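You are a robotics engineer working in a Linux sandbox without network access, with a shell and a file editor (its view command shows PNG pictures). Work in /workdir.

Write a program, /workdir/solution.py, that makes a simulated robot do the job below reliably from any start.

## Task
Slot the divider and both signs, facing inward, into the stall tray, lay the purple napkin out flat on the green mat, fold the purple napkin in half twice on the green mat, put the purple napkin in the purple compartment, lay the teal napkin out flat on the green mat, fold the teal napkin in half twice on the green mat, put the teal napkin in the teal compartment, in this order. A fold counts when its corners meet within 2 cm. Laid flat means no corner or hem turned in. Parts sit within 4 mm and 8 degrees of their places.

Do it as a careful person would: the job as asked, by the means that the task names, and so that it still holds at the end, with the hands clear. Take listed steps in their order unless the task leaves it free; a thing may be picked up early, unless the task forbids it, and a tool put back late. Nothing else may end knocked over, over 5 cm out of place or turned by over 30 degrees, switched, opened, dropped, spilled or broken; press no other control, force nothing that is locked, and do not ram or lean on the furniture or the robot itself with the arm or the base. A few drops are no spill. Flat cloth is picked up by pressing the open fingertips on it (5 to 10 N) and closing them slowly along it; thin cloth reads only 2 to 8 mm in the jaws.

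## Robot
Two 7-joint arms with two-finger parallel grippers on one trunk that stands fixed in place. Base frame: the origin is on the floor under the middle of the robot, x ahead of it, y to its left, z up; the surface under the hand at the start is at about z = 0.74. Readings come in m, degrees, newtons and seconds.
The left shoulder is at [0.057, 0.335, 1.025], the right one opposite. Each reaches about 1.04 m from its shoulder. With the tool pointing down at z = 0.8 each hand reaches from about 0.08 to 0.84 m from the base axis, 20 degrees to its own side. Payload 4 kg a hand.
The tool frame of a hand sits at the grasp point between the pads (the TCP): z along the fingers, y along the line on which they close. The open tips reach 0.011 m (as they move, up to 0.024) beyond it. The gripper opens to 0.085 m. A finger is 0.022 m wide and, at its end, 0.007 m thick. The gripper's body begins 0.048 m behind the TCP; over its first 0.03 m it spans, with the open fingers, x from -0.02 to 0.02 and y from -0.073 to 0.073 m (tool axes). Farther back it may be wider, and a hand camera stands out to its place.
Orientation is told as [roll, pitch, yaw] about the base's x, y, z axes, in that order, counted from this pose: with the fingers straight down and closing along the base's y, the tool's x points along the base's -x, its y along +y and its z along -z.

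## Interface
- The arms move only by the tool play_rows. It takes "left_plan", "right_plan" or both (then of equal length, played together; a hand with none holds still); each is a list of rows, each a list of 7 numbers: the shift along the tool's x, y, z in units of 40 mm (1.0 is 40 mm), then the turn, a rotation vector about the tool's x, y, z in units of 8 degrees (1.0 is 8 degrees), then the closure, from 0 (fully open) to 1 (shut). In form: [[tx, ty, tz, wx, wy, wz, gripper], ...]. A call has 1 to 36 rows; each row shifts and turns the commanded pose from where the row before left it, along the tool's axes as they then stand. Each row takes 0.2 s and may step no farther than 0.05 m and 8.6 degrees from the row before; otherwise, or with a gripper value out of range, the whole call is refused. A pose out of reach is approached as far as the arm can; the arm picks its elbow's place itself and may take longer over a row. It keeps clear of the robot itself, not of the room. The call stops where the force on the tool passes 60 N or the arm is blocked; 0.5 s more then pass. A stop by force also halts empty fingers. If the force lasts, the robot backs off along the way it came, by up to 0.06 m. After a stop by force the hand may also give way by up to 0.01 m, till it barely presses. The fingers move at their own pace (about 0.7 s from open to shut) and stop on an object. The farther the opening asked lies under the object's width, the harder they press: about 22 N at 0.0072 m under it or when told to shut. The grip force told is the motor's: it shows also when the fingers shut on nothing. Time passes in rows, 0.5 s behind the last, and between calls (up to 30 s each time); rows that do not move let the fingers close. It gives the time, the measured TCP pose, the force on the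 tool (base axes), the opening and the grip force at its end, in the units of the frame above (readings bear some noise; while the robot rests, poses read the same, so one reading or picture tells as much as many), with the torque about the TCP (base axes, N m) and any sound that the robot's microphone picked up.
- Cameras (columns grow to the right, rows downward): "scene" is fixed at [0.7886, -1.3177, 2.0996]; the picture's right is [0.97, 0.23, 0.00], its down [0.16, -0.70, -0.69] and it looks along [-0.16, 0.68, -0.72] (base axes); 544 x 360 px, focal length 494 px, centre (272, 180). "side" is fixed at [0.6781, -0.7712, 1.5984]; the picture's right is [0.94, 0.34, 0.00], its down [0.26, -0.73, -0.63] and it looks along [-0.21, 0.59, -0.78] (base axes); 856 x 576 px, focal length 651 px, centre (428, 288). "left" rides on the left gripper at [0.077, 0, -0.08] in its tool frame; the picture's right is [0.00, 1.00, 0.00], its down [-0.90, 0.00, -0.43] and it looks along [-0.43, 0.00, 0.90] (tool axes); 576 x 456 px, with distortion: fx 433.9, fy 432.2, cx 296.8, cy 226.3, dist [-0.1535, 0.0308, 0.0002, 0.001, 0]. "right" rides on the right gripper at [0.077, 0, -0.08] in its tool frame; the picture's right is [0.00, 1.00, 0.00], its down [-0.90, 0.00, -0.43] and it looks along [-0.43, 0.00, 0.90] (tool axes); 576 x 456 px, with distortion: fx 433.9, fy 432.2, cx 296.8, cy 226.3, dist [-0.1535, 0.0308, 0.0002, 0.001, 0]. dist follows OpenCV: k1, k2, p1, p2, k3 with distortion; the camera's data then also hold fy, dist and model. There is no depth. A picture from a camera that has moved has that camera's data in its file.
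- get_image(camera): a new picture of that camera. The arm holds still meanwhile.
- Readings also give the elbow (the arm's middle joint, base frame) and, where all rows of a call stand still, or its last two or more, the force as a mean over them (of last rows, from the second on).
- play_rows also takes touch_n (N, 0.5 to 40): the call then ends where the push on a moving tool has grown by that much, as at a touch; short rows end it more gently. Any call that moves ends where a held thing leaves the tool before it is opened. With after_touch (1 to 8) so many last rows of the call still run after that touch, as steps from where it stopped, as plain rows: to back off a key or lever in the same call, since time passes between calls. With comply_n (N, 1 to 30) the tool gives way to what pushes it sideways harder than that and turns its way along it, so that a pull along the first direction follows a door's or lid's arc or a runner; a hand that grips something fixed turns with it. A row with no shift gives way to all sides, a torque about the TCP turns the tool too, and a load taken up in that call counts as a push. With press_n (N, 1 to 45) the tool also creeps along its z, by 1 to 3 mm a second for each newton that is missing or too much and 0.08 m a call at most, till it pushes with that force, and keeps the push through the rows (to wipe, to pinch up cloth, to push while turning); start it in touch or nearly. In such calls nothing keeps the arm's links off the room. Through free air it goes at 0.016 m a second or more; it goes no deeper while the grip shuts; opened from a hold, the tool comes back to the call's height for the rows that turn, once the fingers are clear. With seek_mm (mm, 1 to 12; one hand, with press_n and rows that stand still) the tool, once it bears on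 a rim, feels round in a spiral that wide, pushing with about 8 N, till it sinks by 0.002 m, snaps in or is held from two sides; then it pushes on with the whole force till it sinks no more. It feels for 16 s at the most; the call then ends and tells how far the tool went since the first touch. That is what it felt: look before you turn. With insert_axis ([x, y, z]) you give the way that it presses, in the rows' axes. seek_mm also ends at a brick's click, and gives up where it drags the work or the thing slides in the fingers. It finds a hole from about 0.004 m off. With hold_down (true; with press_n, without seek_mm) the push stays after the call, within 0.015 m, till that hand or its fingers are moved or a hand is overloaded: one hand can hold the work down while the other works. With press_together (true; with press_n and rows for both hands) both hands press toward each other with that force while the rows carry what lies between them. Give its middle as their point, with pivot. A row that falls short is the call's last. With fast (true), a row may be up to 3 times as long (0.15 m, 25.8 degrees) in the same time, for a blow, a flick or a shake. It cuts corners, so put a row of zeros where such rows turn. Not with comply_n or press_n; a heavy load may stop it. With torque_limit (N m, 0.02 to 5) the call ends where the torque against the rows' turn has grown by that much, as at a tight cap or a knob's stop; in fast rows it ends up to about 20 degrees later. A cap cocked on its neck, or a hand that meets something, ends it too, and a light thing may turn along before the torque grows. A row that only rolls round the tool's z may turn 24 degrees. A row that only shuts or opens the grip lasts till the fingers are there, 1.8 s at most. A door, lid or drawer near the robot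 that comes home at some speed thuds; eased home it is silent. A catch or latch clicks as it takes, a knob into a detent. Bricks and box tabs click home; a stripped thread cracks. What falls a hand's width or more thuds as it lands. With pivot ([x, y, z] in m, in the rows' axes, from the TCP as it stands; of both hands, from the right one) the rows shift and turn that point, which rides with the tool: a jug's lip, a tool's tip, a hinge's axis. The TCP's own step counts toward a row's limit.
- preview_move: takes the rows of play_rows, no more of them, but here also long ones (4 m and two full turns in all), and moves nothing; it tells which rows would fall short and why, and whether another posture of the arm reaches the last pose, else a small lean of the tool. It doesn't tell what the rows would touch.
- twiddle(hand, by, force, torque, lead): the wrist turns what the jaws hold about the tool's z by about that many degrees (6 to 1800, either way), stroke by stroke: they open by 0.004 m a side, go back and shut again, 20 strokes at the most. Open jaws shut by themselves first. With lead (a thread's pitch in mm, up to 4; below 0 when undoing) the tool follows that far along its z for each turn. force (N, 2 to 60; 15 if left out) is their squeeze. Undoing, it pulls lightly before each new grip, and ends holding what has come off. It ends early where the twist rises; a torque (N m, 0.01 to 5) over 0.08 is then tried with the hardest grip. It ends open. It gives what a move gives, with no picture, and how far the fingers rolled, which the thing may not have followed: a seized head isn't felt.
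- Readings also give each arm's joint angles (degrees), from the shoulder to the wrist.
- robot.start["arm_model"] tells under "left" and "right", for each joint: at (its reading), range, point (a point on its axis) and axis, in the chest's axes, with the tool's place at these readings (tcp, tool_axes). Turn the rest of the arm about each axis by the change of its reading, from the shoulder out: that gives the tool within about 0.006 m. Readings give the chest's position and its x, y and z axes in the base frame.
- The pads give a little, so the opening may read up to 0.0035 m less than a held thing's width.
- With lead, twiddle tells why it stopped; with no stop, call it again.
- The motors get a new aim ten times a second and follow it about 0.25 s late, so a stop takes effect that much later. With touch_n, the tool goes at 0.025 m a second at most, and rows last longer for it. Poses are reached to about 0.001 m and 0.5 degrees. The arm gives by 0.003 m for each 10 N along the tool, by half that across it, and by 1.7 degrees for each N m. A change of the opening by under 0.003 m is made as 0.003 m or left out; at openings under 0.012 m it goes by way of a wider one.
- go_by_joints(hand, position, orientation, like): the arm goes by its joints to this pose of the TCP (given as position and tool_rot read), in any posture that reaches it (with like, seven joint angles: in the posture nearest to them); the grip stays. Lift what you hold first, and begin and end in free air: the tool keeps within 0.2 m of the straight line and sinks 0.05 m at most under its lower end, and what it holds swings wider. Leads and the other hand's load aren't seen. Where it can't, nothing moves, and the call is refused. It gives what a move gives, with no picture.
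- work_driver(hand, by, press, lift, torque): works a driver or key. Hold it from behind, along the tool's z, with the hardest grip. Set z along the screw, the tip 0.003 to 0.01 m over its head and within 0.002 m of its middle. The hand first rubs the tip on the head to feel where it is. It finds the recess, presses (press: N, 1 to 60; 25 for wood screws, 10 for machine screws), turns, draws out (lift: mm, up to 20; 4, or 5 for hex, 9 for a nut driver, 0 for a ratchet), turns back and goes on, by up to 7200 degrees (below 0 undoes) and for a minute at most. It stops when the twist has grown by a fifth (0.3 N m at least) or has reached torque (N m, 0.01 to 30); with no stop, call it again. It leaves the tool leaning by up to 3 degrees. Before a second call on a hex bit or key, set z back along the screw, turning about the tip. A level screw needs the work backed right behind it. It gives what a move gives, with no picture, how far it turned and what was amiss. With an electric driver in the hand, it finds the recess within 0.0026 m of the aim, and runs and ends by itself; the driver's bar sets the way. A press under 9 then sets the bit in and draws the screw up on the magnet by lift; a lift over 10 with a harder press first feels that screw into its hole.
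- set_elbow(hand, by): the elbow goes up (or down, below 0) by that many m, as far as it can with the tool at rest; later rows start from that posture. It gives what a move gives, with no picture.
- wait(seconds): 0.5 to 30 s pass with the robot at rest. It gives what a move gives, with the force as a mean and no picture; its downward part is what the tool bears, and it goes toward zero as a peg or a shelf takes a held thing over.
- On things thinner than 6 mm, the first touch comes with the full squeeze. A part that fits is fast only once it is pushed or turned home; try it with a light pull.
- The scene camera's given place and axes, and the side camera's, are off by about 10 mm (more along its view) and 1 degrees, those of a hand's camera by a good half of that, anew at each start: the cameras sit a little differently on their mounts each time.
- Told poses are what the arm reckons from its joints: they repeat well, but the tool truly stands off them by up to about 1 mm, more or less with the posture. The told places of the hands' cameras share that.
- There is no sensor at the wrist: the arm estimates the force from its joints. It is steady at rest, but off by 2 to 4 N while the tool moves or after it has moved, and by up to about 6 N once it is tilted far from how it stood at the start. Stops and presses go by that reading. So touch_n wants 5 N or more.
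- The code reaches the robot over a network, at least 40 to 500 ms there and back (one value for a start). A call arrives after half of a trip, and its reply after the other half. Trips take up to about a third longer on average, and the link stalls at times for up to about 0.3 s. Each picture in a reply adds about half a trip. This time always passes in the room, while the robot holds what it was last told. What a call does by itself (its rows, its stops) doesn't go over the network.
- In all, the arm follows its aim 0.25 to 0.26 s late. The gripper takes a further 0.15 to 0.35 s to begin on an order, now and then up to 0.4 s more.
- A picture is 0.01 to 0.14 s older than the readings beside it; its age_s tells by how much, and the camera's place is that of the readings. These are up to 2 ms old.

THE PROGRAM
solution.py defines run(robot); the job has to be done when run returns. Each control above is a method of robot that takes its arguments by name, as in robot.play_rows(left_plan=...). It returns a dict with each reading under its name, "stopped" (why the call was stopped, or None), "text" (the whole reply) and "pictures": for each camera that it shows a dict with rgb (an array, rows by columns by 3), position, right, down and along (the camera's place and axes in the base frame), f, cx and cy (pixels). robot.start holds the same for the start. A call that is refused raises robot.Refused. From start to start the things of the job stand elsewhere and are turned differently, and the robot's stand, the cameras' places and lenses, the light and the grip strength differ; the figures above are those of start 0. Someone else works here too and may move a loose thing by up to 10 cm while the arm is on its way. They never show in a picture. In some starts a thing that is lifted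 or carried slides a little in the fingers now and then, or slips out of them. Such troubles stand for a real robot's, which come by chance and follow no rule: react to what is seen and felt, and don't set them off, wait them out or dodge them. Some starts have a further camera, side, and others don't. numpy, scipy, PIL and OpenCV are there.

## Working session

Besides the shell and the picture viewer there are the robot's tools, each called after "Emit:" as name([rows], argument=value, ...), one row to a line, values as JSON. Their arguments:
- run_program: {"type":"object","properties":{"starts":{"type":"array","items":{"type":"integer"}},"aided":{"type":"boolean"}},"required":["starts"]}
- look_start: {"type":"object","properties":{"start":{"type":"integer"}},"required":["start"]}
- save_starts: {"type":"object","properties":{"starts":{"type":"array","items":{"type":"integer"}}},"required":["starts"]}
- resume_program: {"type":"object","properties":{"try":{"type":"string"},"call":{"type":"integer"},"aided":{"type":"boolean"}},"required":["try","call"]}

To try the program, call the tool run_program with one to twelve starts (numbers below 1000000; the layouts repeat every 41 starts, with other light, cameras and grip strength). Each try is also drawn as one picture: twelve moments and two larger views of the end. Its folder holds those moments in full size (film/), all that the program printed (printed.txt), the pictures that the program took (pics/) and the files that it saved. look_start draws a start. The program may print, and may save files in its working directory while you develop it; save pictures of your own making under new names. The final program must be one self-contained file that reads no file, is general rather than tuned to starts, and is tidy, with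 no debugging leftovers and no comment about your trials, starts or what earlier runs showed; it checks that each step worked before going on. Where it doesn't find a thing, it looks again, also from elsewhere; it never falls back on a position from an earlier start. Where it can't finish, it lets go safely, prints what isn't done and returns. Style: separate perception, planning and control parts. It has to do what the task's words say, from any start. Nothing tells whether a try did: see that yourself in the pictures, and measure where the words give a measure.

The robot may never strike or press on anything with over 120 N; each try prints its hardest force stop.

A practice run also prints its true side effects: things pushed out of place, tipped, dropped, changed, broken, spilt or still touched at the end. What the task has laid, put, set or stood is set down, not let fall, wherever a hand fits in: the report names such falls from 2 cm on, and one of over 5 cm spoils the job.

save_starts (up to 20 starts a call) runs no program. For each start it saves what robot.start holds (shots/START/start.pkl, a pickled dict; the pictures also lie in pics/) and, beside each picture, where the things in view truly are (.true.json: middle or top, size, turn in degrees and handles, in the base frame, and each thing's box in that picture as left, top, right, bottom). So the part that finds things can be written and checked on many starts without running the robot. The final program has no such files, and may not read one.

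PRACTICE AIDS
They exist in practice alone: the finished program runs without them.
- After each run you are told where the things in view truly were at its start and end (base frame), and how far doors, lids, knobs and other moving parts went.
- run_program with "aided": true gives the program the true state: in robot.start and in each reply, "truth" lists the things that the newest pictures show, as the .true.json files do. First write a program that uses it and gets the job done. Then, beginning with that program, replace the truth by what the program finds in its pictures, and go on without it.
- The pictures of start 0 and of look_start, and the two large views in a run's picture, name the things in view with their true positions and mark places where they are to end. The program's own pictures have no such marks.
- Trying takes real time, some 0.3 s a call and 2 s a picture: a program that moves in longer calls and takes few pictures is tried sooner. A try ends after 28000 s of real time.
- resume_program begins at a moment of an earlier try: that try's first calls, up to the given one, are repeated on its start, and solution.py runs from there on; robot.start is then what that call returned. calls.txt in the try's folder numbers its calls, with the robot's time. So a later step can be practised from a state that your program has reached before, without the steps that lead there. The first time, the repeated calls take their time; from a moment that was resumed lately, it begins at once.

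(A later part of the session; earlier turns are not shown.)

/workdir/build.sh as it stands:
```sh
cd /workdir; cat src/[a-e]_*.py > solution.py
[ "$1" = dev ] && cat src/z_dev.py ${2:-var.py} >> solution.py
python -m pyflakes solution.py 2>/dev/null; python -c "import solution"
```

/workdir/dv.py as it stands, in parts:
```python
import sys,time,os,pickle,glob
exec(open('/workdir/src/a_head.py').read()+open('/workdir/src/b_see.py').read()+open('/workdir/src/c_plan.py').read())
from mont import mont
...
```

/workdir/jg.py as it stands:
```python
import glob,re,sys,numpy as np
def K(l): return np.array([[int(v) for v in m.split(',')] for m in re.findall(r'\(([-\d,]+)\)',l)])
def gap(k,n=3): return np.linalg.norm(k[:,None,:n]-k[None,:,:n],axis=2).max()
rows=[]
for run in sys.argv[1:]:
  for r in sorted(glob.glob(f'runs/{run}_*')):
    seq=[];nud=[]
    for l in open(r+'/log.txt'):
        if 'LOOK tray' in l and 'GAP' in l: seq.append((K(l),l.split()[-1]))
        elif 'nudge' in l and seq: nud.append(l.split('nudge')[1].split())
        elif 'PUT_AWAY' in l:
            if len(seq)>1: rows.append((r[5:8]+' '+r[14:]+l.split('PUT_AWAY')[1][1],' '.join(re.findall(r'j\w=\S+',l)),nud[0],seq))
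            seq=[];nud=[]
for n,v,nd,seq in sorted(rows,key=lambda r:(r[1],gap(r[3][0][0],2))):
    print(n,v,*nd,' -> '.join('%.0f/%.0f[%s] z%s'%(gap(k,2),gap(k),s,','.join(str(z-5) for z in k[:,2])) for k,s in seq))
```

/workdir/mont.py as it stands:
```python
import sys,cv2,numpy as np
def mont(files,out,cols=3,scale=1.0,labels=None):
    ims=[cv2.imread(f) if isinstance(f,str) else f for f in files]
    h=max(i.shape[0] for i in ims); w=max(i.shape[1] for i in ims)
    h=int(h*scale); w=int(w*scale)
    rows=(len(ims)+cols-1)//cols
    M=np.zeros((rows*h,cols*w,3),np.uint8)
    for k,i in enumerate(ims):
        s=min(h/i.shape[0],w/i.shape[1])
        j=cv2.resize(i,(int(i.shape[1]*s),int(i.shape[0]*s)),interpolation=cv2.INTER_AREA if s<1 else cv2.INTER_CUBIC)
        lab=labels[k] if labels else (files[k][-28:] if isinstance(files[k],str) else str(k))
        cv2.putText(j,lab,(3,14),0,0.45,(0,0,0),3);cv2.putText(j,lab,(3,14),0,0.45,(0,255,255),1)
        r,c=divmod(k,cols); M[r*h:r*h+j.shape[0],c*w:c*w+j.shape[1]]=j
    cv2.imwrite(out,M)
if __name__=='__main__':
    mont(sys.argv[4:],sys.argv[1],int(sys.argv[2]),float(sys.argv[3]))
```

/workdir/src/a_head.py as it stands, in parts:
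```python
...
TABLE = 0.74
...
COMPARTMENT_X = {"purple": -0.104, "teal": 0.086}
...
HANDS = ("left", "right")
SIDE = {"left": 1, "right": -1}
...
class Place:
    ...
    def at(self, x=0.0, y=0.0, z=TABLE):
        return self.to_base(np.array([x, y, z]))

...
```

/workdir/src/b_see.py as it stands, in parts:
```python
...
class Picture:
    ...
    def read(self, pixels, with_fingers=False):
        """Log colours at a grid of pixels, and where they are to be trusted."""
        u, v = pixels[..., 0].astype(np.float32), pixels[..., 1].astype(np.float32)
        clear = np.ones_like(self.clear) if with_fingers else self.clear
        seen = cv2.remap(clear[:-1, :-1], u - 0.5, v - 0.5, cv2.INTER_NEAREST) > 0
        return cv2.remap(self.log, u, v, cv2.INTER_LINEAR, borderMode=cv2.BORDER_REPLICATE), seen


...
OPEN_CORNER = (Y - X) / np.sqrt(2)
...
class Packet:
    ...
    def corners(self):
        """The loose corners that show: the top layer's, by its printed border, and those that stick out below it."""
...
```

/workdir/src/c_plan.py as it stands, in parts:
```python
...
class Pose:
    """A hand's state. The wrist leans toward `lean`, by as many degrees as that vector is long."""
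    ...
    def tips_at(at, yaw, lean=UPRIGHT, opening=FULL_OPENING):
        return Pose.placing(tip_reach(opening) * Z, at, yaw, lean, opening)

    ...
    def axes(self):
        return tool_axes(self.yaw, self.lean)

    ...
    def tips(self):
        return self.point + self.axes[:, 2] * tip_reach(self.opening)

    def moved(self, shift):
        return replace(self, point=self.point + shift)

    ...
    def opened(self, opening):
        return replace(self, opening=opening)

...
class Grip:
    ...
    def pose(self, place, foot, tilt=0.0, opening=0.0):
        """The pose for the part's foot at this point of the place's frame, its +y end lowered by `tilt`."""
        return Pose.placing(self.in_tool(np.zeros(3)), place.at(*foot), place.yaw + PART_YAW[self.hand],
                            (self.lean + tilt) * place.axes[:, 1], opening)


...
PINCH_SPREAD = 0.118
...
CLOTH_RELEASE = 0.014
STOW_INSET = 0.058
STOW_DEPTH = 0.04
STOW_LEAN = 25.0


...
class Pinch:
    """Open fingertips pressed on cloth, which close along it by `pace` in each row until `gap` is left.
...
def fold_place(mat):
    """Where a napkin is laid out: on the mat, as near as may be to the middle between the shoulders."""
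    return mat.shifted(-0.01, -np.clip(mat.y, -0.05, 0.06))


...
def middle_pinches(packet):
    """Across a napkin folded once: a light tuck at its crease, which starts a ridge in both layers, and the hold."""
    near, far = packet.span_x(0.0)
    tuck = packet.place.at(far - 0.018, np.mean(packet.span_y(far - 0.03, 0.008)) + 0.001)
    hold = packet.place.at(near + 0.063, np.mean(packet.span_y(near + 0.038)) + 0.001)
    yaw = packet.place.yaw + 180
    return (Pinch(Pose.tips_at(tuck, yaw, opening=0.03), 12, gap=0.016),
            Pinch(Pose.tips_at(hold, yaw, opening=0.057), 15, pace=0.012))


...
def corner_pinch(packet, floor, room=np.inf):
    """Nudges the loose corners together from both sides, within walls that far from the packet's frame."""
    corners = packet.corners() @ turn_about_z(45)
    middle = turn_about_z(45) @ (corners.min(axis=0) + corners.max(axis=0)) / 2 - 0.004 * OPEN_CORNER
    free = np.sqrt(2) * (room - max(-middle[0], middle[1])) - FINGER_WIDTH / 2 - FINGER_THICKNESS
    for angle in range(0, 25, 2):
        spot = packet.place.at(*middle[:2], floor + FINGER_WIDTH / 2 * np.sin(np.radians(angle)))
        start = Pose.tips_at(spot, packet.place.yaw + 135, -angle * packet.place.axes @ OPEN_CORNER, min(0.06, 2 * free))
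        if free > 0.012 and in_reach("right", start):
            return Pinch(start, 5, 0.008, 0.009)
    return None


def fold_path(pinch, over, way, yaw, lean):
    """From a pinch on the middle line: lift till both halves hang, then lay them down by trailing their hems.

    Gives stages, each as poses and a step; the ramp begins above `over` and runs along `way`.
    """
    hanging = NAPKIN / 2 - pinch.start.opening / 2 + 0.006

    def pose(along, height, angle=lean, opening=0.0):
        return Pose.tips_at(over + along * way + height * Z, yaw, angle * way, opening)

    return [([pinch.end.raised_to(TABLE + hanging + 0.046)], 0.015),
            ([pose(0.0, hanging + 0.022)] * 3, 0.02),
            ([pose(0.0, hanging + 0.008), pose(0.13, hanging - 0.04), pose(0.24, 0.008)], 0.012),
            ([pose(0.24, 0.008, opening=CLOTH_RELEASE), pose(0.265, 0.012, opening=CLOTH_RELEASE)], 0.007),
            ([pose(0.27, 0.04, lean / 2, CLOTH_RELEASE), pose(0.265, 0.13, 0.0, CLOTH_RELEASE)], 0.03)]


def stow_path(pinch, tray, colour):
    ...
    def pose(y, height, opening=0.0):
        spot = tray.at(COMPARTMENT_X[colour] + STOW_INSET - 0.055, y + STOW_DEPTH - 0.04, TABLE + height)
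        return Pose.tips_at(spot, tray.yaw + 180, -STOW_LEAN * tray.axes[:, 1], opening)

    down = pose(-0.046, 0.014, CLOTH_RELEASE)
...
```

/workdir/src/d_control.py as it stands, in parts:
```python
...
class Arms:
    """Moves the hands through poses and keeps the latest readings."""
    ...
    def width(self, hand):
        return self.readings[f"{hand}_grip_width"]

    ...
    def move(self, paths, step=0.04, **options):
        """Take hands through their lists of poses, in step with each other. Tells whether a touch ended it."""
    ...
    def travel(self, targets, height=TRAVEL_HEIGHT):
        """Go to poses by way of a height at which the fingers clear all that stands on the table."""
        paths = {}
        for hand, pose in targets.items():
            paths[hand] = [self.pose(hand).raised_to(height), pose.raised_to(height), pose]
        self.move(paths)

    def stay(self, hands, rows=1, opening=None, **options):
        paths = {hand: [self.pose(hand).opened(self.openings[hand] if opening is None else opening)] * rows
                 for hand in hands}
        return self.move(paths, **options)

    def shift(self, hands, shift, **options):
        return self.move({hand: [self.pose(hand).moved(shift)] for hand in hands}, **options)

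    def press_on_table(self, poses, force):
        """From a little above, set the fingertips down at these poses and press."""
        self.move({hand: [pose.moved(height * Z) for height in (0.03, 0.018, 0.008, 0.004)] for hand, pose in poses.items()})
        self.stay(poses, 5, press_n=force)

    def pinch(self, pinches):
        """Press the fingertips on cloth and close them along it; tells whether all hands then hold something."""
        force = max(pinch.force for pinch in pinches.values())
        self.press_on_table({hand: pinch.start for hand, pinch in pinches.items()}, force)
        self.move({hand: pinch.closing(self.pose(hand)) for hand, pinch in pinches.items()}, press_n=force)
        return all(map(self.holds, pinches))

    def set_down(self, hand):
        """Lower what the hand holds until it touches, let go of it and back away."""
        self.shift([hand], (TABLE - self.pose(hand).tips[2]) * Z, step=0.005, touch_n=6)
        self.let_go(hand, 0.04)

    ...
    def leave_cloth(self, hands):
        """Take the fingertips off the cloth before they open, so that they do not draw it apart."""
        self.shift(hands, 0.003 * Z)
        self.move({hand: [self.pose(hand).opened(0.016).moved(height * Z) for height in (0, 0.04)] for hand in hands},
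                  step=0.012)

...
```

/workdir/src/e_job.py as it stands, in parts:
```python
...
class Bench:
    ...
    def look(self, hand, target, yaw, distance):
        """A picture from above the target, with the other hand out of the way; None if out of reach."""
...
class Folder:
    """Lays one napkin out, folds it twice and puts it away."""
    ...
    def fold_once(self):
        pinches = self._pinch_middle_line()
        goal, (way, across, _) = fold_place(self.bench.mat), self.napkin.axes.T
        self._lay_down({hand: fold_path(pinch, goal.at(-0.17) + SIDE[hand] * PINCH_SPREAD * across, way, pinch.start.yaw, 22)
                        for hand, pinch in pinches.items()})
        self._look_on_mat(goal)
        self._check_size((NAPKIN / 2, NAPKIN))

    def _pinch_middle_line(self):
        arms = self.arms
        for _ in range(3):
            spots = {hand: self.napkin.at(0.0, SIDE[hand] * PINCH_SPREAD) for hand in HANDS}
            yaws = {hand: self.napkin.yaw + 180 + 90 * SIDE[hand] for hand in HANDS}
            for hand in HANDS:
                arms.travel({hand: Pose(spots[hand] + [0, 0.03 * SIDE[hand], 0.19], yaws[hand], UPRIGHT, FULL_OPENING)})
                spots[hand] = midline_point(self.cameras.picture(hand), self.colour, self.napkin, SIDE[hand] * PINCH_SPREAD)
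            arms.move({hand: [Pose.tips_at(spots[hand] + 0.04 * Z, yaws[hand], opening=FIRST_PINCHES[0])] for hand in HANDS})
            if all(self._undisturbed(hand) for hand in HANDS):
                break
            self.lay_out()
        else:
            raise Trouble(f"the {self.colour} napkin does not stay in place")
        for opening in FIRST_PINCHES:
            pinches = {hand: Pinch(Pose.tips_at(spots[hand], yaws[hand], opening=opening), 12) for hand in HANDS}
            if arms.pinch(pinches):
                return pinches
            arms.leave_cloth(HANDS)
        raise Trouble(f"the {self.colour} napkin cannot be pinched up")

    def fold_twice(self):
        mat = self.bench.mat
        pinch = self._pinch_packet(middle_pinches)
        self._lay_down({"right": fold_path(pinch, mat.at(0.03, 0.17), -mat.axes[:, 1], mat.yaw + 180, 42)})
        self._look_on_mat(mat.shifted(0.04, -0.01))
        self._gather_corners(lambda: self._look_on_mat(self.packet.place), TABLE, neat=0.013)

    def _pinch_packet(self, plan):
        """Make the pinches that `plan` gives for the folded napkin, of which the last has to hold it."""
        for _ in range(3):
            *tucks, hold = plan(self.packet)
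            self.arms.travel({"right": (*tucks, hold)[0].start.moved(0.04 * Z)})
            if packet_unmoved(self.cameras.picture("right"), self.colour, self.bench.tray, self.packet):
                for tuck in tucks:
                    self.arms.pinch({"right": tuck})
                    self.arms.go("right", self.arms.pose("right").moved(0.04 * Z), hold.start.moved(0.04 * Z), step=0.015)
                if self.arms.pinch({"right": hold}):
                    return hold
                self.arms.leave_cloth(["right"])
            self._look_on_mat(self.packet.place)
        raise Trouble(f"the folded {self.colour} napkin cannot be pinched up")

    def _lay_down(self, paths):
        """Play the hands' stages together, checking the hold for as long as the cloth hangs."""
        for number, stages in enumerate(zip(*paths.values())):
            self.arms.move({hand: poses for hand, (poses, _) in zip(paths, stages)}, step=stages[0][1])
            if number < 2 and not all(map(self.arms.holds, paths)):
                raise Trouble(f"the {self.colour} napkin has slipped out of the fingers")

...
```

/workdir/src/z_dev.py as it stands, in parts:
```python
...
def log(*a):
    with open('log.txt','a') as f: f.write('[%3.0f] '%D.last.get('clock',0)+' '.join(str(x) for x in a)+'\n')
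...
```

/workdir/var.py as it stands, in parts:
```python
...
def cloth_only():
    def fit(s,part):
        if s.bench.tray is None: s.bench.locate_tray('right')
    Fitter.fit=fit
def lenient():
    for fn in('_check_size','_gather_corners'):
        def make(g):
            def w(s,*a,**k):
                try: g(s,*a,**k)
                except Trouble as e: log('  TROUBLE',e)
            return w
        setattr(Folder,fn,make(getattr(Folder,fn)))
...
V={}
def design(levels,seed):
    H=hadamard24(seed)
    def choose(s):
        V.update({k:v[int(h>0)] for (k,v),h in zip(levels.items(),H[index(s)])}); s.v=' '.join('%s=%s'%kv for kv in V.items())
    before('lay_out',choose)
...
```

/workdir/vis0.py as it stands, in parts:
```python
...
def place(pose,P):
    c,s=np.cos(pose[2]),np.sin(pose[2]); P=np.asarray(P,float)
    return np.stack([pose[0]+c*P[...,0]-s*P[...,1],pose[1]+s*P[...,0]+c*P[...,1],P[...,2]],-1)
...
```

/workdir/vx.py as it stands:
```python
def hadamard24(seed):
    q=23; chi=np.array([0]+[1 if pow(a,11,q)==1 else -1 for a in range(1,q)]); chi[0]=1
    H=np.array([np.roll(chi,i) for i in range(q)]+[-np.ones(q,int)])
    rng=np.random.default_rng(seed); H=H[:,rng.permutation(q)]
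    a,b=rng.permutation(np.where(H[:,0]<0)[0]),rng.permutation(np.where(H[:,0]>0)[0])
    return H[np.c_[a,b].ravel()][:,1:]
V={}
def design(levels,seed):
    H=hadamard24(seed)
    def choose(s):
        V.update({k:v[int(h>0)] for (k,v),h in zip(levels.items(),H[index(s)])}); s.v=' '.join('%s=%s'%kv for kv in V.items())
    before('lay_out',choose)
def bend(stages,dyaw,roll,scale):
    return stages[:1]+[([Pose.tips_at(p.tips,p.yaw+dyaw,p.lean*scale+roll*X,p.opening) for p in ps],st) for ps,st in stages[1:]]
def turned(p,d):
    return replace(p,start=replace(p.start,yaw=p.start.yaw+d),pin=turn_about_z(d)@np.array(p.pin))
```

```bash
cd /workdir
cat > v44.py <<'E'
def run(robot):
    a=Arms(robot); a.openings={h:0.0 for h in HANDS}
    def w(t): log(t,[(a.width(h),round(a.pose(h).tips[2]*1000-740,1),a.readings[h+'_wrist_force']) for h in HANDS],a.readings.get('stopped'))
    def pic(n):
        for h in HANDS: cv2.imwrite(n+h+'.png',robot.get_image(camera=h)['pictures'][h]['rgb'][...,::-1])
    w('start'); pic('a'); p0={h:a.pose(h) for h in HANDS}
    for k in range(3):
        a.shift(HANDS,0.03*Z,step=0.015); w('lift'); pic('b%d'%k)
        if not all(map(a.holds,HANDS)): break
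    else:
        a.shift(HANDS,0.08*Z,step=0.015); w('top'); pic('c'); return
    a.move({h:[p0[h].moved(0.003*Z)] for h in HANDS},step=0.01); a.leave_cloth(HANDS); pic('d')
    ps={h:Pinch(Pose.tips_at(p0[h].tips*[1,1,0]+TABLE*Z,p0[h].yaw,opening=0.056),12) for h in HANDS}
    a.pinch(ps); w('again')
    a.shift(HANDS,0.15*Z,step=0.015); w('top'); pic('e')
E
cp v44.py var.py; ./build.sh dev
```

```text
(no output)
```

Emit:
resume_program(try="043_start18", call=121, aided=true)

```text
start 18: the program ran to its end; ended at 275 s after 16 calls; force stops 0; side effects: wn teal napkin is still touched; picture: runs/044_start18/film.png
truly, at the start (base frame, m): plywood divider middle [0.712, 0.155, 0.767], turned -90.0 degrees; stall sign middle [0.668, 0.203, 0.776], turned -90.0 degrees; stall sign middle [0.668, 0.107, 0.776], turned -90.0 degrees; purple napkin middle [0.42, 0.54, 0.74], its own corners [[0.28, 0.68, 0.74], [0.28, 0.4, 0.74], [0.56, 0.4, 0.74], [0.56, 0.68, 0.74]], 100% lying open; green mat top [0.45, 0.215, 0.74], turned -90.0 degrees; purple compartment top [0.381, -0.12, 0.745], turned -90.0 degrees; teal napkin middle [0.72, 0.54, 0.74], its own corners [[0.58, 0.68, 0.74], [0.58, 0.4, 0.74], [0.86, 0.4, 0.74], [0.86, 0.68, 0.74]], 100% lying open; teal compartment top [0.572, -0.12, 0.745], turned -90.0 degrees; stall tray middle [0.485, -0.12, 0.757], turned -90.0 degrees
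truly, at the end (base frame, m): plywood divider middle [0.712, 0.155, 0.767], turned -90.0 degrees; stall sign middle [0.668, 0.203, 0.776], turned -90.0 degrees; stall sign middle [0.668, 0.107, 0.776], turned -90.0 degrees; purple napkin middle [0.396, -0.132, 0.749], its own corners [[0.338, -0.069, 0.747], [0.333, -0.072, 0.745], [0.329, -0.071, 0.746], [0.335, -0.069, 0.746]], 21% lying open; green mat top [0.45, 0.215, 0.74], turned -90.0 degrees; purple compartment top [0.381, -0.12, 0.745], turned -90.0 degrees; teal napkin middle [0.446, 0.159, 0.852], its own corners [[0.456, 0.299, 0.792], [0.434, 0.024, 0.787], [0.451, 0.02, 0.791], [0.46, 0.296, 0.796]], 9% lying open; teal compartment top [0.572, -0.12, 0.745], turned -90.0 degrees; stall tray middle [0.485, -0.12, 0.757], turned -90.0 degrees; sign block middle [0.69, 0.155, 0.75], turned -90.0 degrees
```

```bash
cd /workdir && cat runs/044_start18/log.txt | cut -c1-250; ls runs/044_start18; python mont.py pics/m44.png 4 0.55 runs/044_start18/[a-e]*[tt].png
```

```text
[  0] start [(0.002, np.float64(1.1), [0.4, 0.3, 12.5]), (0.0016, np.float64(1.1), [0.5, 1.3, 10.3])] None
[  0] lift [(0.002, np.float64(26.9), [0.7, 0.2, 0.2]), (0.0, np.float64(25.8), [-2.0, -0.5, 0.4])] None
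[  0] again [(0.002, np.float64(0.9), [-1.5, 0.2, 12.8]), (0.0016, np.float64(0.9), [-0.7, 0.5, 12.6])] None
[  0] top [(0.002, np.float64(146.6), [1.3, 0.0, -0.8]), (0.0016, np.float64(144.9), [0.4, -1.1, 0.3])] None
aleft.png
aright.png
b0left.png
b0right.png
calls.txt
dleft.png
dright.png
eleft.png
eright.png
film
film.png
log.txt
pics
printed.txt
solution.py
```

View /workdir/pics/m44.png

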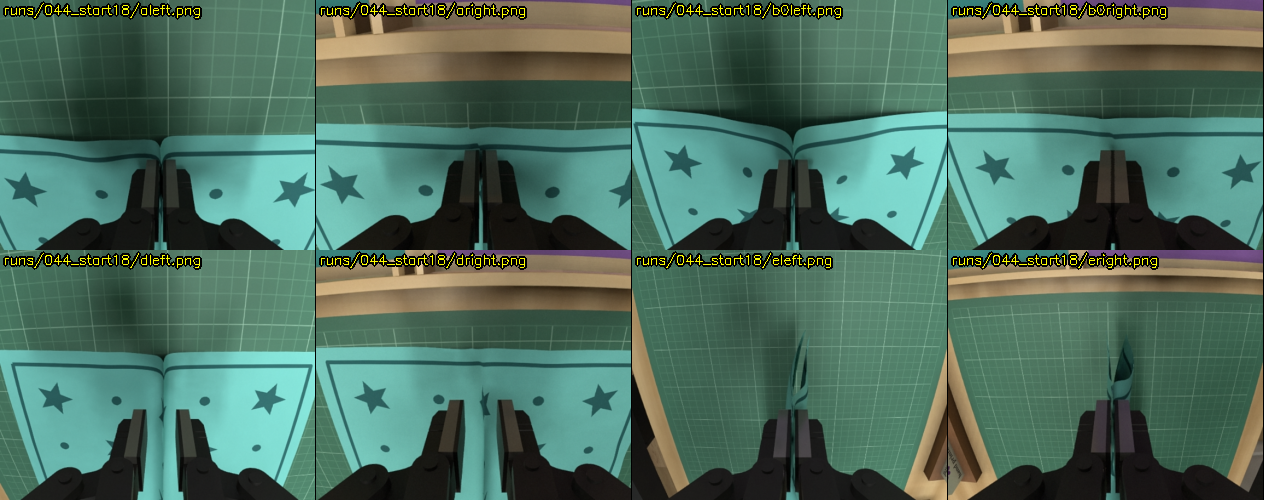

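```bash
cd /workdir && cp -r src src_043 && python - <<'E'
import re
def sub(f,a,b):
    s=open(f).read(); assert s.count(a)==1,(f,a,s.count(a)); open(f,'w').write(s.replace(a,b))
c='src/c_plan.py'; d='src/d_control.py'; e='src/e_job.py'
sub(c,'STOW_DEPTH = 0.04\nSTOW_LEAN = 25.0\n','STOW_DEPTH = 0.04\n')
sub(c,'''    def pose(along, height, angle=lean, opening=0.0):
        return Pose.tips_at(over + along * way + height * Z, yaw, angle * way, opening)
''','''    def pose(along, height, leaning=1.0, opening=0.0):
        return Pose.tips_at(over + along * way + height * Z, yaw, leaning * lean, opening)
''')
sub(c,'''([pose(0.27, 0.04, lean / 2, CLOTH_RELEASE), pose(0.265, 0.13, 0.0, CLOTH_RELEASE)], 0.03)]
''','''([pose(0.27, 0.04, 0.5, CLOTH_RELEASE), pose(0.265, 0.13, 0.0, CLOTH_RELEASE)], 0.03)]


def first_fold_paths(pinches, napkin, goal):
    way, across, _ = napkin.axes.T
    return {hand: fold_path(pinch, goal.at(-0.17) + SIDE[hand] * PINCH_SPREAD * across, way, pinch.start.yaw, 22 * way)
            for hand, pinch in pinches.items()}


def second_fold_path(pinch, mat):
    """The packet hangs askew from a single hand, which therefore turns and leans a little against that."""
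    return fold_path(pinch, mat.at(0.03, 0.17), -mat.axes[:, 1], mat.yaw + 177.5, mat.axes @ [6.0, -42.0, 0.0])
''')
sub(c,'''        spot = tray.at(COMPARTMENT_X[colour] + STOW_INSET - 0.055, y + STOW_DEPTH - 0.04, TABLE + height)
        return Pose.tips_at(spot, tray.yaw + 180, -STOW_LEAN * tray.axes[:, 1], opening)
''','''        spot = tray.at(COMPARTMENT_X[colour] + STOW_INSET - 0.055, y, TABLE + height)
        return Pose.tips_at(spot, tray.yaw + 172, tray.axes @ [5.0, -18.0, 0.0], opening)
''')
sub(c,'''    yaw = packet.place.yaw + 180
    return (Pinch(Pose.tips_at(tuck, yaw, opening=0.03), 12, gap=0.016),
            Pinch(Pose.tips_at(hold, yaw, opening=0.057), 15, pace=0.012))''','''    yaw = packet.place.yaw + 180
    return (Pinch(Pose.tips_at(tuck, yaw, opening=0.03), 12, gap=0.016),
            Pinch(Pose.tips_at(hold, yaw + 0.6, opening=0.057), 15, pace=0.012))''')
sub(c,'return Pinch(start, 5, 0.008, 0.009)\n    return None\n','''return Pinch(start, 5, 0.008, 0.013)
    return None


def corner_pat(packet, pinch, floor):
    """Where the shut fingertips press down the tip that a corner pinch has raised."""
    x, y, _ = packet.corners()[0] - 0.009 * OPEN_CORNER
    return Pose.tips_at(packet.place.at(x, y, floor), pinch.start.yaw, pinch.start.lean, 0.0)
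''')
sub(d,'''        """Press the fingertips on cloth and close them along it; tells whether all hands then hold something."""''','''        """Press the fingertips on cloth and close them along it."""''')
sub(d,'''press_n=force)
        return all(map(self.holds, pinches))
''','''press_n=force)

    def pinch_up(self, pinches):
        """Tells whether all hands still hold the cloth a little way up. If not, they put it back and leave it."""
        self.pinch(pinches)
        if all(map(self.holds, pinches)):
            self.shift(pinches, 0.03 * Z, step=0.015)
            if all(map(self.holds, pinches)):
                return True
            self.shift(pinches, -0.023 * Z, step=0.01)
        self.leave_cloth(pinches)
        return False
''')
sub(e,'''        pinches = self._pinch_middle_line()
        goal, (way, across, _) = fold_place(self.bench.mat), self.napkin.axes.T
        self._lay_down({hand: fold_path(pinch, goal.at(-0.17) + SIDE[hand] * PINCH_SPREAD * across, way, pinch.start.yaw, 22)
                        for hand, pinch in pinches.items()})
''','''        pinches, goal = self._pinch_middle_line(), fold_place(self.bench.mat)
        self._lay_down(first_fold_paths(pinches, self.napkin, goal))
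''')
sub(e,'''            if arms.pinch(pinches):
                return pinches
            arms.leave_cloth(HANDS)
''','''            if arms.pinch_up(pinches):
                return pinches
''')
sub(e,'''{"right": fold_path(pinch, mat.at(0.03, 0.17), -mat.axes[:, 1], mat.yaw + 180, 42)}''','''{"right": second_fold_path(pinch, mat)}''')
sub(e,'''                if self.arms.pinch({"right": hold}):
                    return hold
                self.arms.leave_cloth(["right"])
''','''                if self.arms.pinch_up({"right": hold}):
                    return hold
''')
sub(e,'TABLE, neat=0.013)','TABLE, neat=0.016)')
E
cat > v45.py <<'E'
STARTS=list(range(55,67))
def variant(robot):
    cloth_only(); lenient()
    design(dict(jg=(12,17)),3)
    g=Folder._gather_corners
    def gather(s,look,floor,neat,room=np.inf):
        if floor==TABLE: return g(s,look,floor,neat,room)
        j=corner_pinch(s.packet,floor,room)
        if j is None: return
        j=replace(j,gap=V['jg']/1000)
        s.arms.travel({'right':j.start.moved(0.05*Z)}); s.arms.pinch({'right':j})
        s.arms.shift(['right'],0.003*Z); s.arms.move({'right':[s.arms.pose('right').opened(j.gap+0.006).moved(h*Z) for h in(0,0.04)]},step=0.012); look()
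        p=corner_pat(s.packet,j,floor)
        s.arms.travel({'right':p.moved(0.05*Z)}); s.arms.press_on_table({'right':p},5); s.arms.shift(['right'],0.05*Z); s.arms.stay(['right'],opening=0.03); look()
    Folder._gather_corners=gather
E
cat vc.py vx.py v45.py > var.py; ./build.sh dev
```

```text
(no output)
```

Emit:
run_program(starts=[55,56,57,58,59,60,61,62,63,64,65,66], aided=true)

```text
start 55: the program ran to its end; ended at 126 s after 57 calls; force stops 0; side effects: none; picture: runs/045_start55/film.png
truly, at the start (base frame, m): plywood divider middle [0.663, 0.003, 0.767], turned -86.0 degrees; stall sign middle [0.616, 0.047, 0.776], turned -86.0 degrees; stall sign middle [0.623, -0.048, 0.776], turned -86.0 degrees; purple napkin middle [0.37, 0.39, 0.74], its own corners [[0.23, 0.53, 0.74], [0.23, 0.25, 0.74], [0.51, 0.25, 0.74], [0.51, 0.53, 0.74]], 100% lying open; green mat top [0.4, 0.065, 0.74], turned -90.0 degrees; purple compartment top [0.33, -0.27, 0.745], turned -90.0 degrees; teal napkin middle [0.67, 0.39, 0.74], its own corners [[0.53, 0.53, 0.74], [0.53, 0.25, 0.74], [0.81, 0.25, 0.74], [0.81, 0.53, 0.74]], 100% lying open; teal compartment top [0.521, -0.27, 0.745], turned -90.0 degrees; stall tray middle [0.435, -0.27, 0.757], turned -90.0 degrees
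truly, at the end (base frame, m): plywood divider middle [0.663, 0.003, 0.767], turned -86.0 degrees; stall sign middle [0.616, 0.047, 0.776], turned -86.0 degrees; stall sign middle [0.623, -0.048, 0.776], turned -86.0 degrees; purple napkin middle [0.37, 0.39, 0.74], its own corners [[0.23, 0.53, 0.74], [0.23, 0.25, 0.74], [0.51, 0.25, 0.74], [0.51, 0.53, 0.74]], 100% lying open; green mat top [0.4, 0.065, 0.74], turned -90.0 degrees; purple compartment top [0.33, -0.27, 0.745], turned -90.0 degrees; teal napkin middle [0.67, 0.39, 0.74], its own corners [[0.53, 0.53, 0.74], [0.53, 0.25, 0.74], [0.81, 0.25, 0.74], [0.81, 0.53, 0.74]], 100% lying open; teal compartment top [0.521, -0.27, 0.745], turned -90.0 degrees; stall tray middle [0.435, -0.27, 0.757], turned -90.0 degrees

start 56: the program ran to its end; ended at 437 s after 206 calls; force stops 0; side effects: none; picture: runs/045_start56/film.png
truly, at the start (base frame, m): plywood divider middle [0.663, -0.05, 0.767], turned -104.0 degrees; stall sign middle [0.631, 0.007, 0.776], turned -104.0 degrees; stall sign middle [0.609, -0.087, 0.776], turned -104.0 degrees; purple napkin middle [0.37, 0.34, 0.74], its own corners [[0.23, 0.48, 0.74], [0.23, 0.2, 0.74], [0.51, 0.2, 0.74], [0.51, 0.48, 0.74]], 100% lying open; green mat top [0.4, 0.015, 0.74], turned -90.0 degrees; purple compartment top [0.331, -0.32, 0.745], turned -90.0 degrees; teal napkin middle [0.67, 0.34, 0.74], its own corners [[0.53, 0.48, 0.74], [0.53, 0.2, 0.74], [0.81, 0.2, 0.74], [0.81, 0.48, 0.74]], 100% lying open; teal compartment top [0.522, -0.32, 0.745], turned -90.0 degrees; sign block middle [0.641, -0.045, 0.75], turned -104.0 degrees; stall tray middle [0.435, -0.32, 0.757], turned -90.0 degrees
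truly, at the end (base frame, m): plywood divider middle [0.663, -0.05, 0.767], turned -104.0 degrees; stall sign middle [0.631, 0.007, 0.776], turned -104.0 degrees; stall sign middle [0.609, -0.087, 0.776], turned -104.0 degrees; purple napkin middle [0.337, -0.313, 0.755], its own corners [[0.275, -0.27, 0.748], [0.284, -0.269, 0.745], [0.302, -0.232, 0.745], [0.294, -0.243, 0.746]], 21% lying open; green mat top [0.4, 0.015, 0.74], turned -90.0 degrees; purple compartment top [0.331, -0.32, 0.745], turned -90.0 degrees; teal napkin middle [0.53, -0.33, 0.75], its own corners [[0.456, -0.29, 0.745], [0.466, -0.28, 0.745], [0.461, -0.278, 0.748], [0.461, -0.287, 0.746]], 22% lying open; teal compartment top [0.522, -0.32, 0.745], turned -90.0 degrees; stall tray middle [0.435, -0.32, 0.757], turned -90.0 degrees

start 57: the program ran to its end; ended at 408 s after 195 calls; force stops 0; side effects: none; picture: runs/045_start57/film.png
truly, at the start (base frame, m): plywood divider middle [0.712, -0.095, 0.767], turned -90.0 degrees; stall sign middle [0.668, -0.047, 0.776], turned -90.0 degrees; stall sign middle [0.668, -0.143, 0.776], turned -90.0 degrees; purple napkin middle [0.42, 0.29, 0.74], its own corners [[0.28, 0.43, 0.74], [0.28, 0.15, 0.74], [0.56, 0.15, 0.74], [0.56, 0.43, 0.74]], 100% lying open; green mat top [0.45, -0.035, 0.74], turned -90.0 degrees; purple compartment top [0.381, -0.37, 0.745], turned -90.0 degrees; teal napkin middle [0.72, 0.29, 0.74], its own corners [[0.58, 0.43, 0.74], [0.58, 0.15, 0.74], [0.86, 0.15, 0.74], [0.86, 0.43, 0.74]], 100% lying open; teal compartment top [0.572, -0.37, 0.745], turned -90.0 degrees; stall tray middle [0.485, -0.37, 0.757], turned -90.0 degrees; sign block middle [0.69, -0.095, 0.75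], turned -90.0 degrees
truly, at the end (base frame, m): plywood divider middle [0.712, -0.095, 0.767], turned -90.0 degrees; stall sign middle [0.668, -0.047, 0.776], turned -90.0 degrees; stall sign middle [0.668, -0.143, 0.776], turned -90.0 degrees; purple napkin middle [0.395, -0.38, 0.75], its own corners [[0.326, -0.327, 0.748], [0.337, -0.326, 0.745], [0.332, -0.322, 0.746], [0.332, -0.325, 0.746]], 20% lying open; green mat top [0.45, -0.035, 0.74], turned -90.0 degrees; purple compartment top [0.381, -0.37, 0.745], turned -90.0 degrees; teal napkin middle [0.578, -0.379, 0.75], its own corners [[0.516, -0.322, 0.751], [0.515, -0.331, 0.745], [0.511, -0.319, 0.745], [0.516, -0.33, 0.747]], 21% lying open; teal compartment top [0.572, -0.37, 0.745], turned -90.0 degrees; stall tray middle [0.485, -0.37, 0.757], turned -90.0 degrees

start 58: the program ran to its end; ended at 435 s after 202 calls; force stops 0; side effects: none; picture: runs/045_start58/film.png
truly, at the start (base frame, m): plywood divider middle [0.662, -0.124, 0.767], turned -103.0 degrees; stall sign middle [0.63, -0.067, 0.776], turned -103.0 degrees; stall sign middle [0.609, -0.161, 0.776], turned -103.0 degrees; purple napkin middle [0.37, 0.29, 0.74], its own corners [[0.23, 0.43, 0.74], [0.23, 0.15, 0.74], [0.51, 0.15, 0.74], [0.51, 0.43, 0.74]], 100% lying open; green mat top [0.4, -0.035, 0.74], turned -90.0 degrees; purple compartment top [0.331, -0.37, 0.745], turned -90.0 degrees; teal napkin middle [0.67, 0.29, 0.74], its own corners [[0.53, 0.43, 0.74], [0.53, 0.15, 0.74], [0.81, 0.15, 0.74], [0.81, 0.43, 0.74]], 100% lying open; teal compartment top [0.522, -0.37, 0.745], turned -90.0 degrees; sign block middle [0.641, -0.119, 0.75], turned -103.0 degrees; stall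 tray middle [0.435, -0.37, 0.757], turned -90.0 degrees
truly, at the end (base frame, m): plywood divider middle [0.662, -0.124, 0.767], turned -103.0 degrees; stall sign middle [0.63, -0.067, 0.776], turned -103.0 degrees; stall sign middle [0.609, -0.161, 0.776], turned -103.0 degrees; purple napkin middle [0.343, -0.374, 0.749], its own corners [[0.283, -0.311, 0.748], [0.28, -0.321, 0.746], [0.275, -0.311, 0.748], [0.289, -0.308, 0.745]], 22% lying open; green mat top [0.4, -0.035, 0.74], turned -90.0 degrees; purple compartment top [0.331, -0.37, 0.745], turned -90.0 degrees; teal napkin middle [0.529, -0.376, 0.752], its own corners [[0.461, -0.324, 0.747], [0.473, -0.327, 0.745], [0.464, -0.316, 0.747], [0.475, -0.319, 0.748]], 21% lying open; teal compartment top [0.522, -0.37, 0.745], turned -90.0 degrees; stall tray middle [0.435, -0.37, 0.757], turned -90.0 degrees

start 59: the program ran to its end; ended at 413 s after 197 calls; force stops 0; side effects: none; picture: runs/045_start59/film.png
truly, at the start (base frame, m): plywood divider middle [0.712, 0.155, 0.767], turned -90.0 degrees; stall sign middle [0.668, 0.203, 0.776], turned -90.0 degrees; stall sign middle [0.668, 0.107, 0.776], turned -90.0 degrees; purple napkin middle [0.42, 0.54, 0.74], its own corners [[0.28, 0.68, 0.74], [0.28, 0.4, 0.74], [0.56, 0.4, 0.74], [0.56, 0.68, 0.74]], 100% lying open; green mat top [0.45, 0.215, 0.74], turned -90.0 degrees; purple compartment top [0.38, -0.12, 0.745], turned -90.0 degrees; teal napkin middle [0.72, 0.54, 0.74], its own corners [[0.58, 0.68, 0.74], [0.58, 0.4, 0.74], [0.86, 0.4, 0.74], [0.86, 0.68, 0.74]], 100% lying open; teal compartment top [0.571, -0.12, 0.745], turned -90.0 degrees; stall tray middle [0.485, -0.12, 0.757], turned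 -90.0 degrees
truly, at the end (base frame, m): plywood divider middle [0.712, 0.155, 0.767], turned -90.0 degrees; stall sign middle [0.668, 0.203, 0.776], turned -90.0 degrees; stall sign middle [0.668, 0.107, 0.776], turned -90.0 degrees; purple napkin middle [0.389, -0.128, 0.751], its own corners [[0.318, -0.078, 0.753], [0.328, -0.078, 0.745], [0.315, -0.076, 0.745], [0.325, -0.072, 0.745]], 22% lying open; green mat top [0.45, 0.215, 0.74], turned -90.0 degrees; purple compartment top [0.381, -0.12, 0.745], turned -90.0 degrees; teal napkin middle [0.584, -0.119, 0.754], its own corners [[0.525, -0.061, 0.747], [0.535, -0.064, 0.745], [0.54, -0.049, 0.745], [0.535, -0.05, 0.746]], 21% lying open; teal compartment top [0.572, -0.12, 0.745], turned -90.0 degrees

start 60: the program ran to its end; ended at 515 s after 235 calls; force stops 0; side effects: none; picture: runs/045_start60/film.png
truly, at the start (base frame, m): plywood divider middle [0.713, -0.063, 0.767], turned -90.0 degrees; stall sign middle [0.669, -0.014, 0.776], turned -90.0 degrees; stall sign middle [0.668, -0.11, 0.776], turned -90.0 degrees; purple napkin middle [0.42, 0.34, 0.74], its own corners [[0.28, 0.48, 0.74], [0.28, 0.2, 0.74], [0.56, 0.2, 0.74], [0.56, 0.48, 0.74]], 100% lying open; green mat top [0.45, 0.015, 0.74], turned -90.0 degrees; purple compartment top [0.38, -0.32, 0.745], turned -90.0 degrees; teal napkin middle [0.72, 0.34, 0.74], its own corners [[0.58, 0.48, 0.74], [0.58, 0.2, 0.74], [0.86, 0.2, 0.74], [0.86, 0.48, 0.74]], 100% lying open; teal compartment top [0.571, -0.32, 0.745], turned -90.0 degrees; stall tray middle [0.485, -0.32, 0.757], turned -90.0 degrees
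truly, at the end (base frame, m): plywood divider middle [0.713, -0.063, 0.767], turned -90.0 degrees; stall sign middle [0.669, -0.014, 0.776], turned -90.0 degrees; stall sign middle [0.668, -0.11, 0.776], turned -90.0 degrees; purple napkin middle [0.393, -0.333, 0.75], its own corners [[0.331, -0.276, 0.746], [0.342, -0.28, 0.745], [0.329, -0.282, 0.745], [0.337, -0.268, 0.745]], 18% lying open; green mat top [0.45, 0.015, 0.74], turned -90.0 degrees; purple compartment top [0.381, -0.32, 0.745], turned -90.0 degrees; teal napkin middle [0.576, -0.333, 0.749], its own corners [[0.543, -0.283, 0.746], [0.55, -0.278, 0.746], [0.537, -0.272, 0.75], [0.563, -0.268, 0.745]], 12% lying open; teal compartment top [0.572, -0.32, 0.745], turned -90.0 degrees; stall tray middle [0.485, -0.32, 0.757], turned -90.0 degrees

start 61: the program ran to its end; ended at 426 s after 194 calls; force stops 0; side effects: none; picture: runs/045_start61/film.png
truly, at the start (base frame, m): plywood divider middle [0.708, -0.056, 0.767], turned -84.0 degrees; stall sign middle [0.659, -0.013, 0.776], turned -84.0 degrees; stall sign middle [0.67, -0.108, 0.776], turned -84.0 degrees; purple napkin middle [0.42, 0.34, 0.74], its own corners [[0.28, 0.48, 0.74], [0.28, 0.2, 0.74], [0.56, 0.2, 0.74], [0.56, 0.48, 0.74]], 100% lying open; green mat top [0.45, 0.015, 0.74], turned -90.0 degrees; purple compartment top [0.381, -0.32, 0.745], turned -90.0 degrees; teal napkin middle [0.72, 0.34, 0.74], its own corners [[0.58, 0.48, 0.74], [0.58, 0.2, 0.74], [0.86, 0.2, 0.74], [0.86, 0.48, 0.74]], 100% lying open; teal compartment top [0.572, -0.32, 0.745], turned -90.0 degrees; sign block middle [0.686, -0.058, 0.75], turned -84.0 degrees; stall tray middle [0.485, -0.32, 0.757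], turned -90.0 degrees
truly, at the end (base frame, m): plywood divider middle [0.708, -0.056, 0.767], turned -84.0 degrees; stall sign middle [0.659, -0.013, 0.776], turned -84.0 degrees; stall sign middle [0.67, -0.108, 0.776], turned -84.0 degrees; purple napkin middle [0.389, -0.33, 0.749], its own corners [[0.314, -0.283, 0.746], [0.328, -0.277, 0.745], [0.327, -0.274, 0.745], [0.325, -0.274, 0.747]], 21% lying open; green mat top [0.45, 0.015, 0.74], turned -90.0 degrees; purple compartment top [0.381, -0.32, 0.745], turned -90.0 degrees; teal napkin middle [0.582, -0.328, 0.752], its own corners [[0.521, -0.266, 0.747], [0.526, -0.273, 0.745], [0.522, -0.261, 0.745], [0.529, -0.264, 0.745]], 22% lying open; teal compartment top [0.572, -0.32, 0.745], turned -90.0 degrees; stall tray middle [0.485, -0.32, 0.757], turned -90.0 degrees

start 62: the program ran to its end; ended at 452 s after 212 calls; force stops 0; side effects: none; picture: runs/045_start62/film.png
truly, at the start (base frame, m): plywood divider middle [0.712, -0.062, 0.767], turned -90.0 degrees; stall sign middle [0.668, -0.014, 0.776], turned -90.0 degrees; stall sign middle [0.668, -0.11, 0.776], turned -90.0 degrees; purple napkin middle [0.42, 0.34, 0.74], its own corners [[0.28, 0.48, 0.74], [0.28, 0.2, 0.74], [0.56, 0.2, 0.74], [0.56, 0.48, 0.74]], 100% lying open; green mat top [0.45, 0.015, 0.74], turned -90.0 degrees; purple compartment top [0.38, -0.32, 0.745], turned -90.0 degrees; teal napkin middle [0.72, 0.34, 0.74], its own corners [[0.58, 0.48, 0.74], [0.58, 0.2, 0.74], [0.86, 0.2, 0.74], [0.86, 0.48, 0.74]], 100% lying open; teal compartment top [0.571, -0.32, 0.745], turned -90.0 degrees; stall tray middle [0.485, -0.32, 0.757], turned -90.0 degrees
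truly, at the end (base frame, m): plywood divider middle [0.712, -0.062, 0.767], turned -90.0 degrees; stall sign middle [0.668, -0.014, 0.776], turned -90.0 degrees; stall sign middle [0.668, -0.11, 0.776], turned -90.0 degrees; purple napkin middle [0.393, -0.329, 0.751], its own corners [[0.327, -0.269, 0.745], [0.336, -0.271, 0.745], [0.332, -0.261, 0.747], [0.347, -0.261, 0.745]], 21% lying open; green mat top [0.45, 0.015, 0.74], turned -90.0 degrees; purple compartment top [0.381, -0.32, 0.745], turned -90.0 degrees; teal napkin middle [0.586, -0.337, 0.752], its own corners [[0.519, -0.289, 0.747], [0.564, -0.294, 0.746], [0.522, -0.288, 0.745], [0.531, -0.281, 0.745]], 19% lying open; teal compartment top [0.572, -0.32, 0.745], turned -90.0 degrees; stall tray middle [0.485, -0.32, 0.757], turned -90.0 degrees

start 63: the program ran to its end; ended at 406 s after 197 calls; force stops 0; side effects: none; picture: runs/045_start63/film.png
truly, at the start (base frame, m): plywood divider middle [0.715, -0.146, 0.767], turned -87.0 degrees; stall sign middle [0.669, -0.1, 0.776], turned -87.0 degrees; stall sign middle [0.673, -0.196, 0.776], turned -87.0 degrees; purple napkin middle [0.433, 0.24, 0.74], its own corners [[0.294, 0.382, 0.74], [0.292, 0.102, 0.74], [0.571, 0.099, 0.74], [0.574, 0.379, 0.74]], 100% lying open; green mat top [0.45, -0.085, 0.74], turned -90.0 degrees; purple compartment top [0.381, -0.42, 0.745], turned -90.0 degrees; teal napkin middle [0.72, 0.24, 0.74], its own corners [[0.58, 0.38, 0.74], [0.58, 0.1, 0.74], [0.86, 0.1, 0.74], [0.86, 0.38, 0.74]], 100% lying open; teal compartment top [0.572, -0.42, 0.745], turned -90.0 degrees; sign block middle [0.693, -0.147, 0.75], turned -87.0 degrees; stall tray middle [0.485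, -0.42, 0.757], turned -90.0 degrees
truly, at the end (base frame, m): plywood divider middle [0.715, -0.146, 0.767], turned -87.0 degrees; stall sign middle [0.669, -0.1, 0.776], turned -87.0 degrees; stall sign middle [0.673, -0.196, 0.776], turned -87.0 degrees; purple napkin middle [0.392, -0.429, 0.75], its own corners [[0.321, -0.379, 0.745], [0.328, -0.383, 0.745], [0.335, -0.369, 0.747], [0.334, -0.374, 0.747]], 21% lying open; green mat top [0.45, -0.085, 0.74], turned -90.0 degrees; purple compartment top [0.381, -0.42, 0.745], turned -90.0 degrees; teal napkin middle [0.584, -0.431, 0.749], its own corners [[0.522, -0.37, 0.75], [0.52, -0.376, 0.745], [0.52, -0.366, 0.745], [0.52, -0.372, 0.746]], 21% lying open; teal compartment top [0.572, -0.42, 0.745], turned -90.0 degrees; stall tray middle [0.485, -0.42, 0.757], turned -90.0 degrees

start 64: the program ran to its end; ended at 414 s after 197 calls; force stops 0; side effects: none; picture: runs/045_start64/film.png
truly, at the start (base frame, m): plywood divider middle [0.662, -0.045, 0.767], turned -90.0 degrees; stall sign middle [0.618, 0.003, 0.776], turned -90.0 degrees; stall sign middle [0.618, -0.093, 0.776], turned -90.0 degrees; purple napkin middle [0.382, 0.347, 0.74], its own corners [[0.245, 0.49, 0.74], [0.239, 0.21, 0.74], [0.519, 0.204, 0.74], [0.525, 0.484, 0.74]], 100% lying open; green mat top [0.4, 0.015, 0.74], turned -90.0 degrees; teal napkin middle [0.67, 0.34, 0.74], its own corners [[0.53, 0.48, 0.74], [0.53, 0.2, 0.74], [0.81, 0.2, 0.74], [0.81, 0.48, 0.74]], 100% lying open; teal compartment top [0.521, -0.32, 0.745], turned -90.0 degrees; stall tray middle [0.435, -0.32, 0.757], turned -90.0 degrees
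truly, at the end (base frame, m): plywood divider middle [0.662, -0.045, 0.767], turned -90.0 degrees; stall sign middle [0.618, 0.003, 0.776], turned -90.0 degrees; stall sign middle [0.618, -0.093, 0.776], turned -90.0 degrees; purple napkin middle [0.342, -0.327, 0.753], its own corners [[0.272, -0.276, 0.747], [0.287, -0.277, 0.745], [0.279, -0.267, 0.749], [0.284, -0.267, 0.747]], 20% lying open; green mat top [0.4, 0.015, 0.74], turned -90.0 degrees; purple compartment top [0.331, -0.32, 0.745], turned -90.0 degrees; teal napkin middle [0.534, -0.329, 0.75], its own corners [[0.472, -0.271, 0.748], [0.473, -0.273, 0.745], [0.467, -0.268, 0.747], [0.477, -0.266, 0.746]], 21% lying open; teal compartment top [0.522, -0.32, 0.745], turned -90.0 degrees; stall tray middle [0.435, -0.32, 0.757], turned -90.0 degrees

start 65: the program ran to its end; ended at 418 s after 203 calls; force stops 0; side effects: none; picture: runs/045_start65/film.png
truly, at the start (base frame, m): plywood divider middle [0.664, -0.108, 0.767], turned -95.0 degrees; stall sign middle [0.624, -0.057, 0.776], turned -95.0 degrees; stall sign middle [0.616, -0.153, 0.776], turned -95.0 degrees; purple napkin middle [0.37, 0.29, 0.74], its own corners [[0.23, 0.43, 0.74], [0.23, 0.15, 0.74], [0.51, 0.15, 0.74], [0.51, 0.43, 0.74]], 100% lying open; green mat top [0.4, -0.035, 0.74], turned -90.0 degrees; purple compartment top [0.33, -0.37, 0.745], turned -90.0 degrees; teal napkin middle [0.67, 0.29, 0.74], its own corners [[0.53, 0.43, 0.74], [0.53, 0.15, 0.74], [0.81, 0.15, 0.74], [0.81, 0.43, 0.74]], 100% lying open; teal compartment top [0.521, -0.37, 0.745], turned -90.0 degrees; stall tray middle [0.435, -0.37, 0.757], turned -90.0 degrees; sign block middle [0.642, -0.107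, 0.75], turned -95.0 degrees
truly, at the end (base frame, m): plywood divider middle [0.664, -0.108, 0.767], turned -95.0 degrees; stall sign middle [0.624, -0.057, 0.776], turned -95.0 degrees; stall sign middle [0.616, -0.153, 0.776], turned -95.0 degrees; purple napkin middle [0.339, -0.378, 0.752], its own corners [[0.271, -0.321, 0.748], [0.284, -0.323, 0.745], [0.272, -0.32, 0.745], [0.282, -0.314, 0.746]], 21% lying open; green mat top [0.4, -0.035, 0.74], turned -90.0 degrees; purple compartment top [0.331, -0.37, 0.745], turned -90.0 degrees; teal napkin middle [0.531, -0.377, 0.75], its own corners [[0.471, -0.316, 0.746], [0.473, -0.32, 0.745], [0.476, -0.312, 0.747], [0.469, -0.323, 0.745]], 20% lying open; teal compartment top [0.522, -0.37, 0.745], turned -90.0 degrees; stall tray middle [0.435, -0.37, 0.757], turned -90.0 degrees

start 66: the program ran to its end; ended at 451 s after 204 calls; force stops 0; side effects: none; picture: runs/045_start66/film.png
truly, at the start (base frame, m): plywood divider middle [0.659, -0.101, 0.767], turned -97.0 degrees; stall sign middle [0.622, -0.048, 0.776], turned -97.0 degrees; stall sign middle [0.61, -0.143, 0.776], turned -97.0 degrees; purple napkin middle [0.36, 0.292, 0.74], its own corners [[0.219, 0.432, 0.74], [0.22, 0.152, 0.74], [0.5, 0.153, 0.74], [0.499, 0.433, 0.74]], 100% lying open; green mat top [0.4, -0.035, 0.74], turned -90.0 degrees; purple compartment top [0.331, -0.37, 0.745], turned -90.0 degrees; teal napkin middle [0.67, 0.29, 0.74], its own corners [[0.53, 0.43, 0.74], [0.53, 0.15, 0.74], [0.81, 0.15, 0.74], [0.81, 0.43, 0.74]], 100% lying open; teal compartment top [0.522, -0.37, 0.745], turned -90.0 degrees; sign block middle [0.638, -0.098, 0.75], turned -97.0 degrees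; stall tray middle [0.435, -0.37, 0.757], turned -90.0 degrees
truly, at the end (base frame, m): plywood divider middle [0.659, -0.101, 0.767], turned -97.0 degrees; stall sign middle [0.622, -0.048, 0.776], turned -97.0 degrees; stall sign middle [0.61, -0.143, 0.776], turned -97.0 degrees; purple napkin middle [0.343, -0.379, 0.749], its own corners [[0.276, -0.328, 0.749], [0.289, -0.324, 0.745], [0.278, -0.324, 0.746], [0.286, -0.322, 0.745]], 20% lying open; green mat top [0.4, -0.035, 0.74], turned -90.0 degrees; purple compartment top [0.331, -0.37, 0.745], turned -90.0 degrees; teal napkin middle [0.53, -0.381, 0.751], its own corners [[0.472, -0.327, 0.748], [0.477, -0.333, 0.745], [0.46, -0.328, 0.745], [0.471, -0.327, 0.748]], 20% lying open; teal compartment top [0.522, -0.37, 0.745], turned -90.0 degrees; stall tray middle [0.435, -0.37, 0.757], turned -90.0 degrees
```

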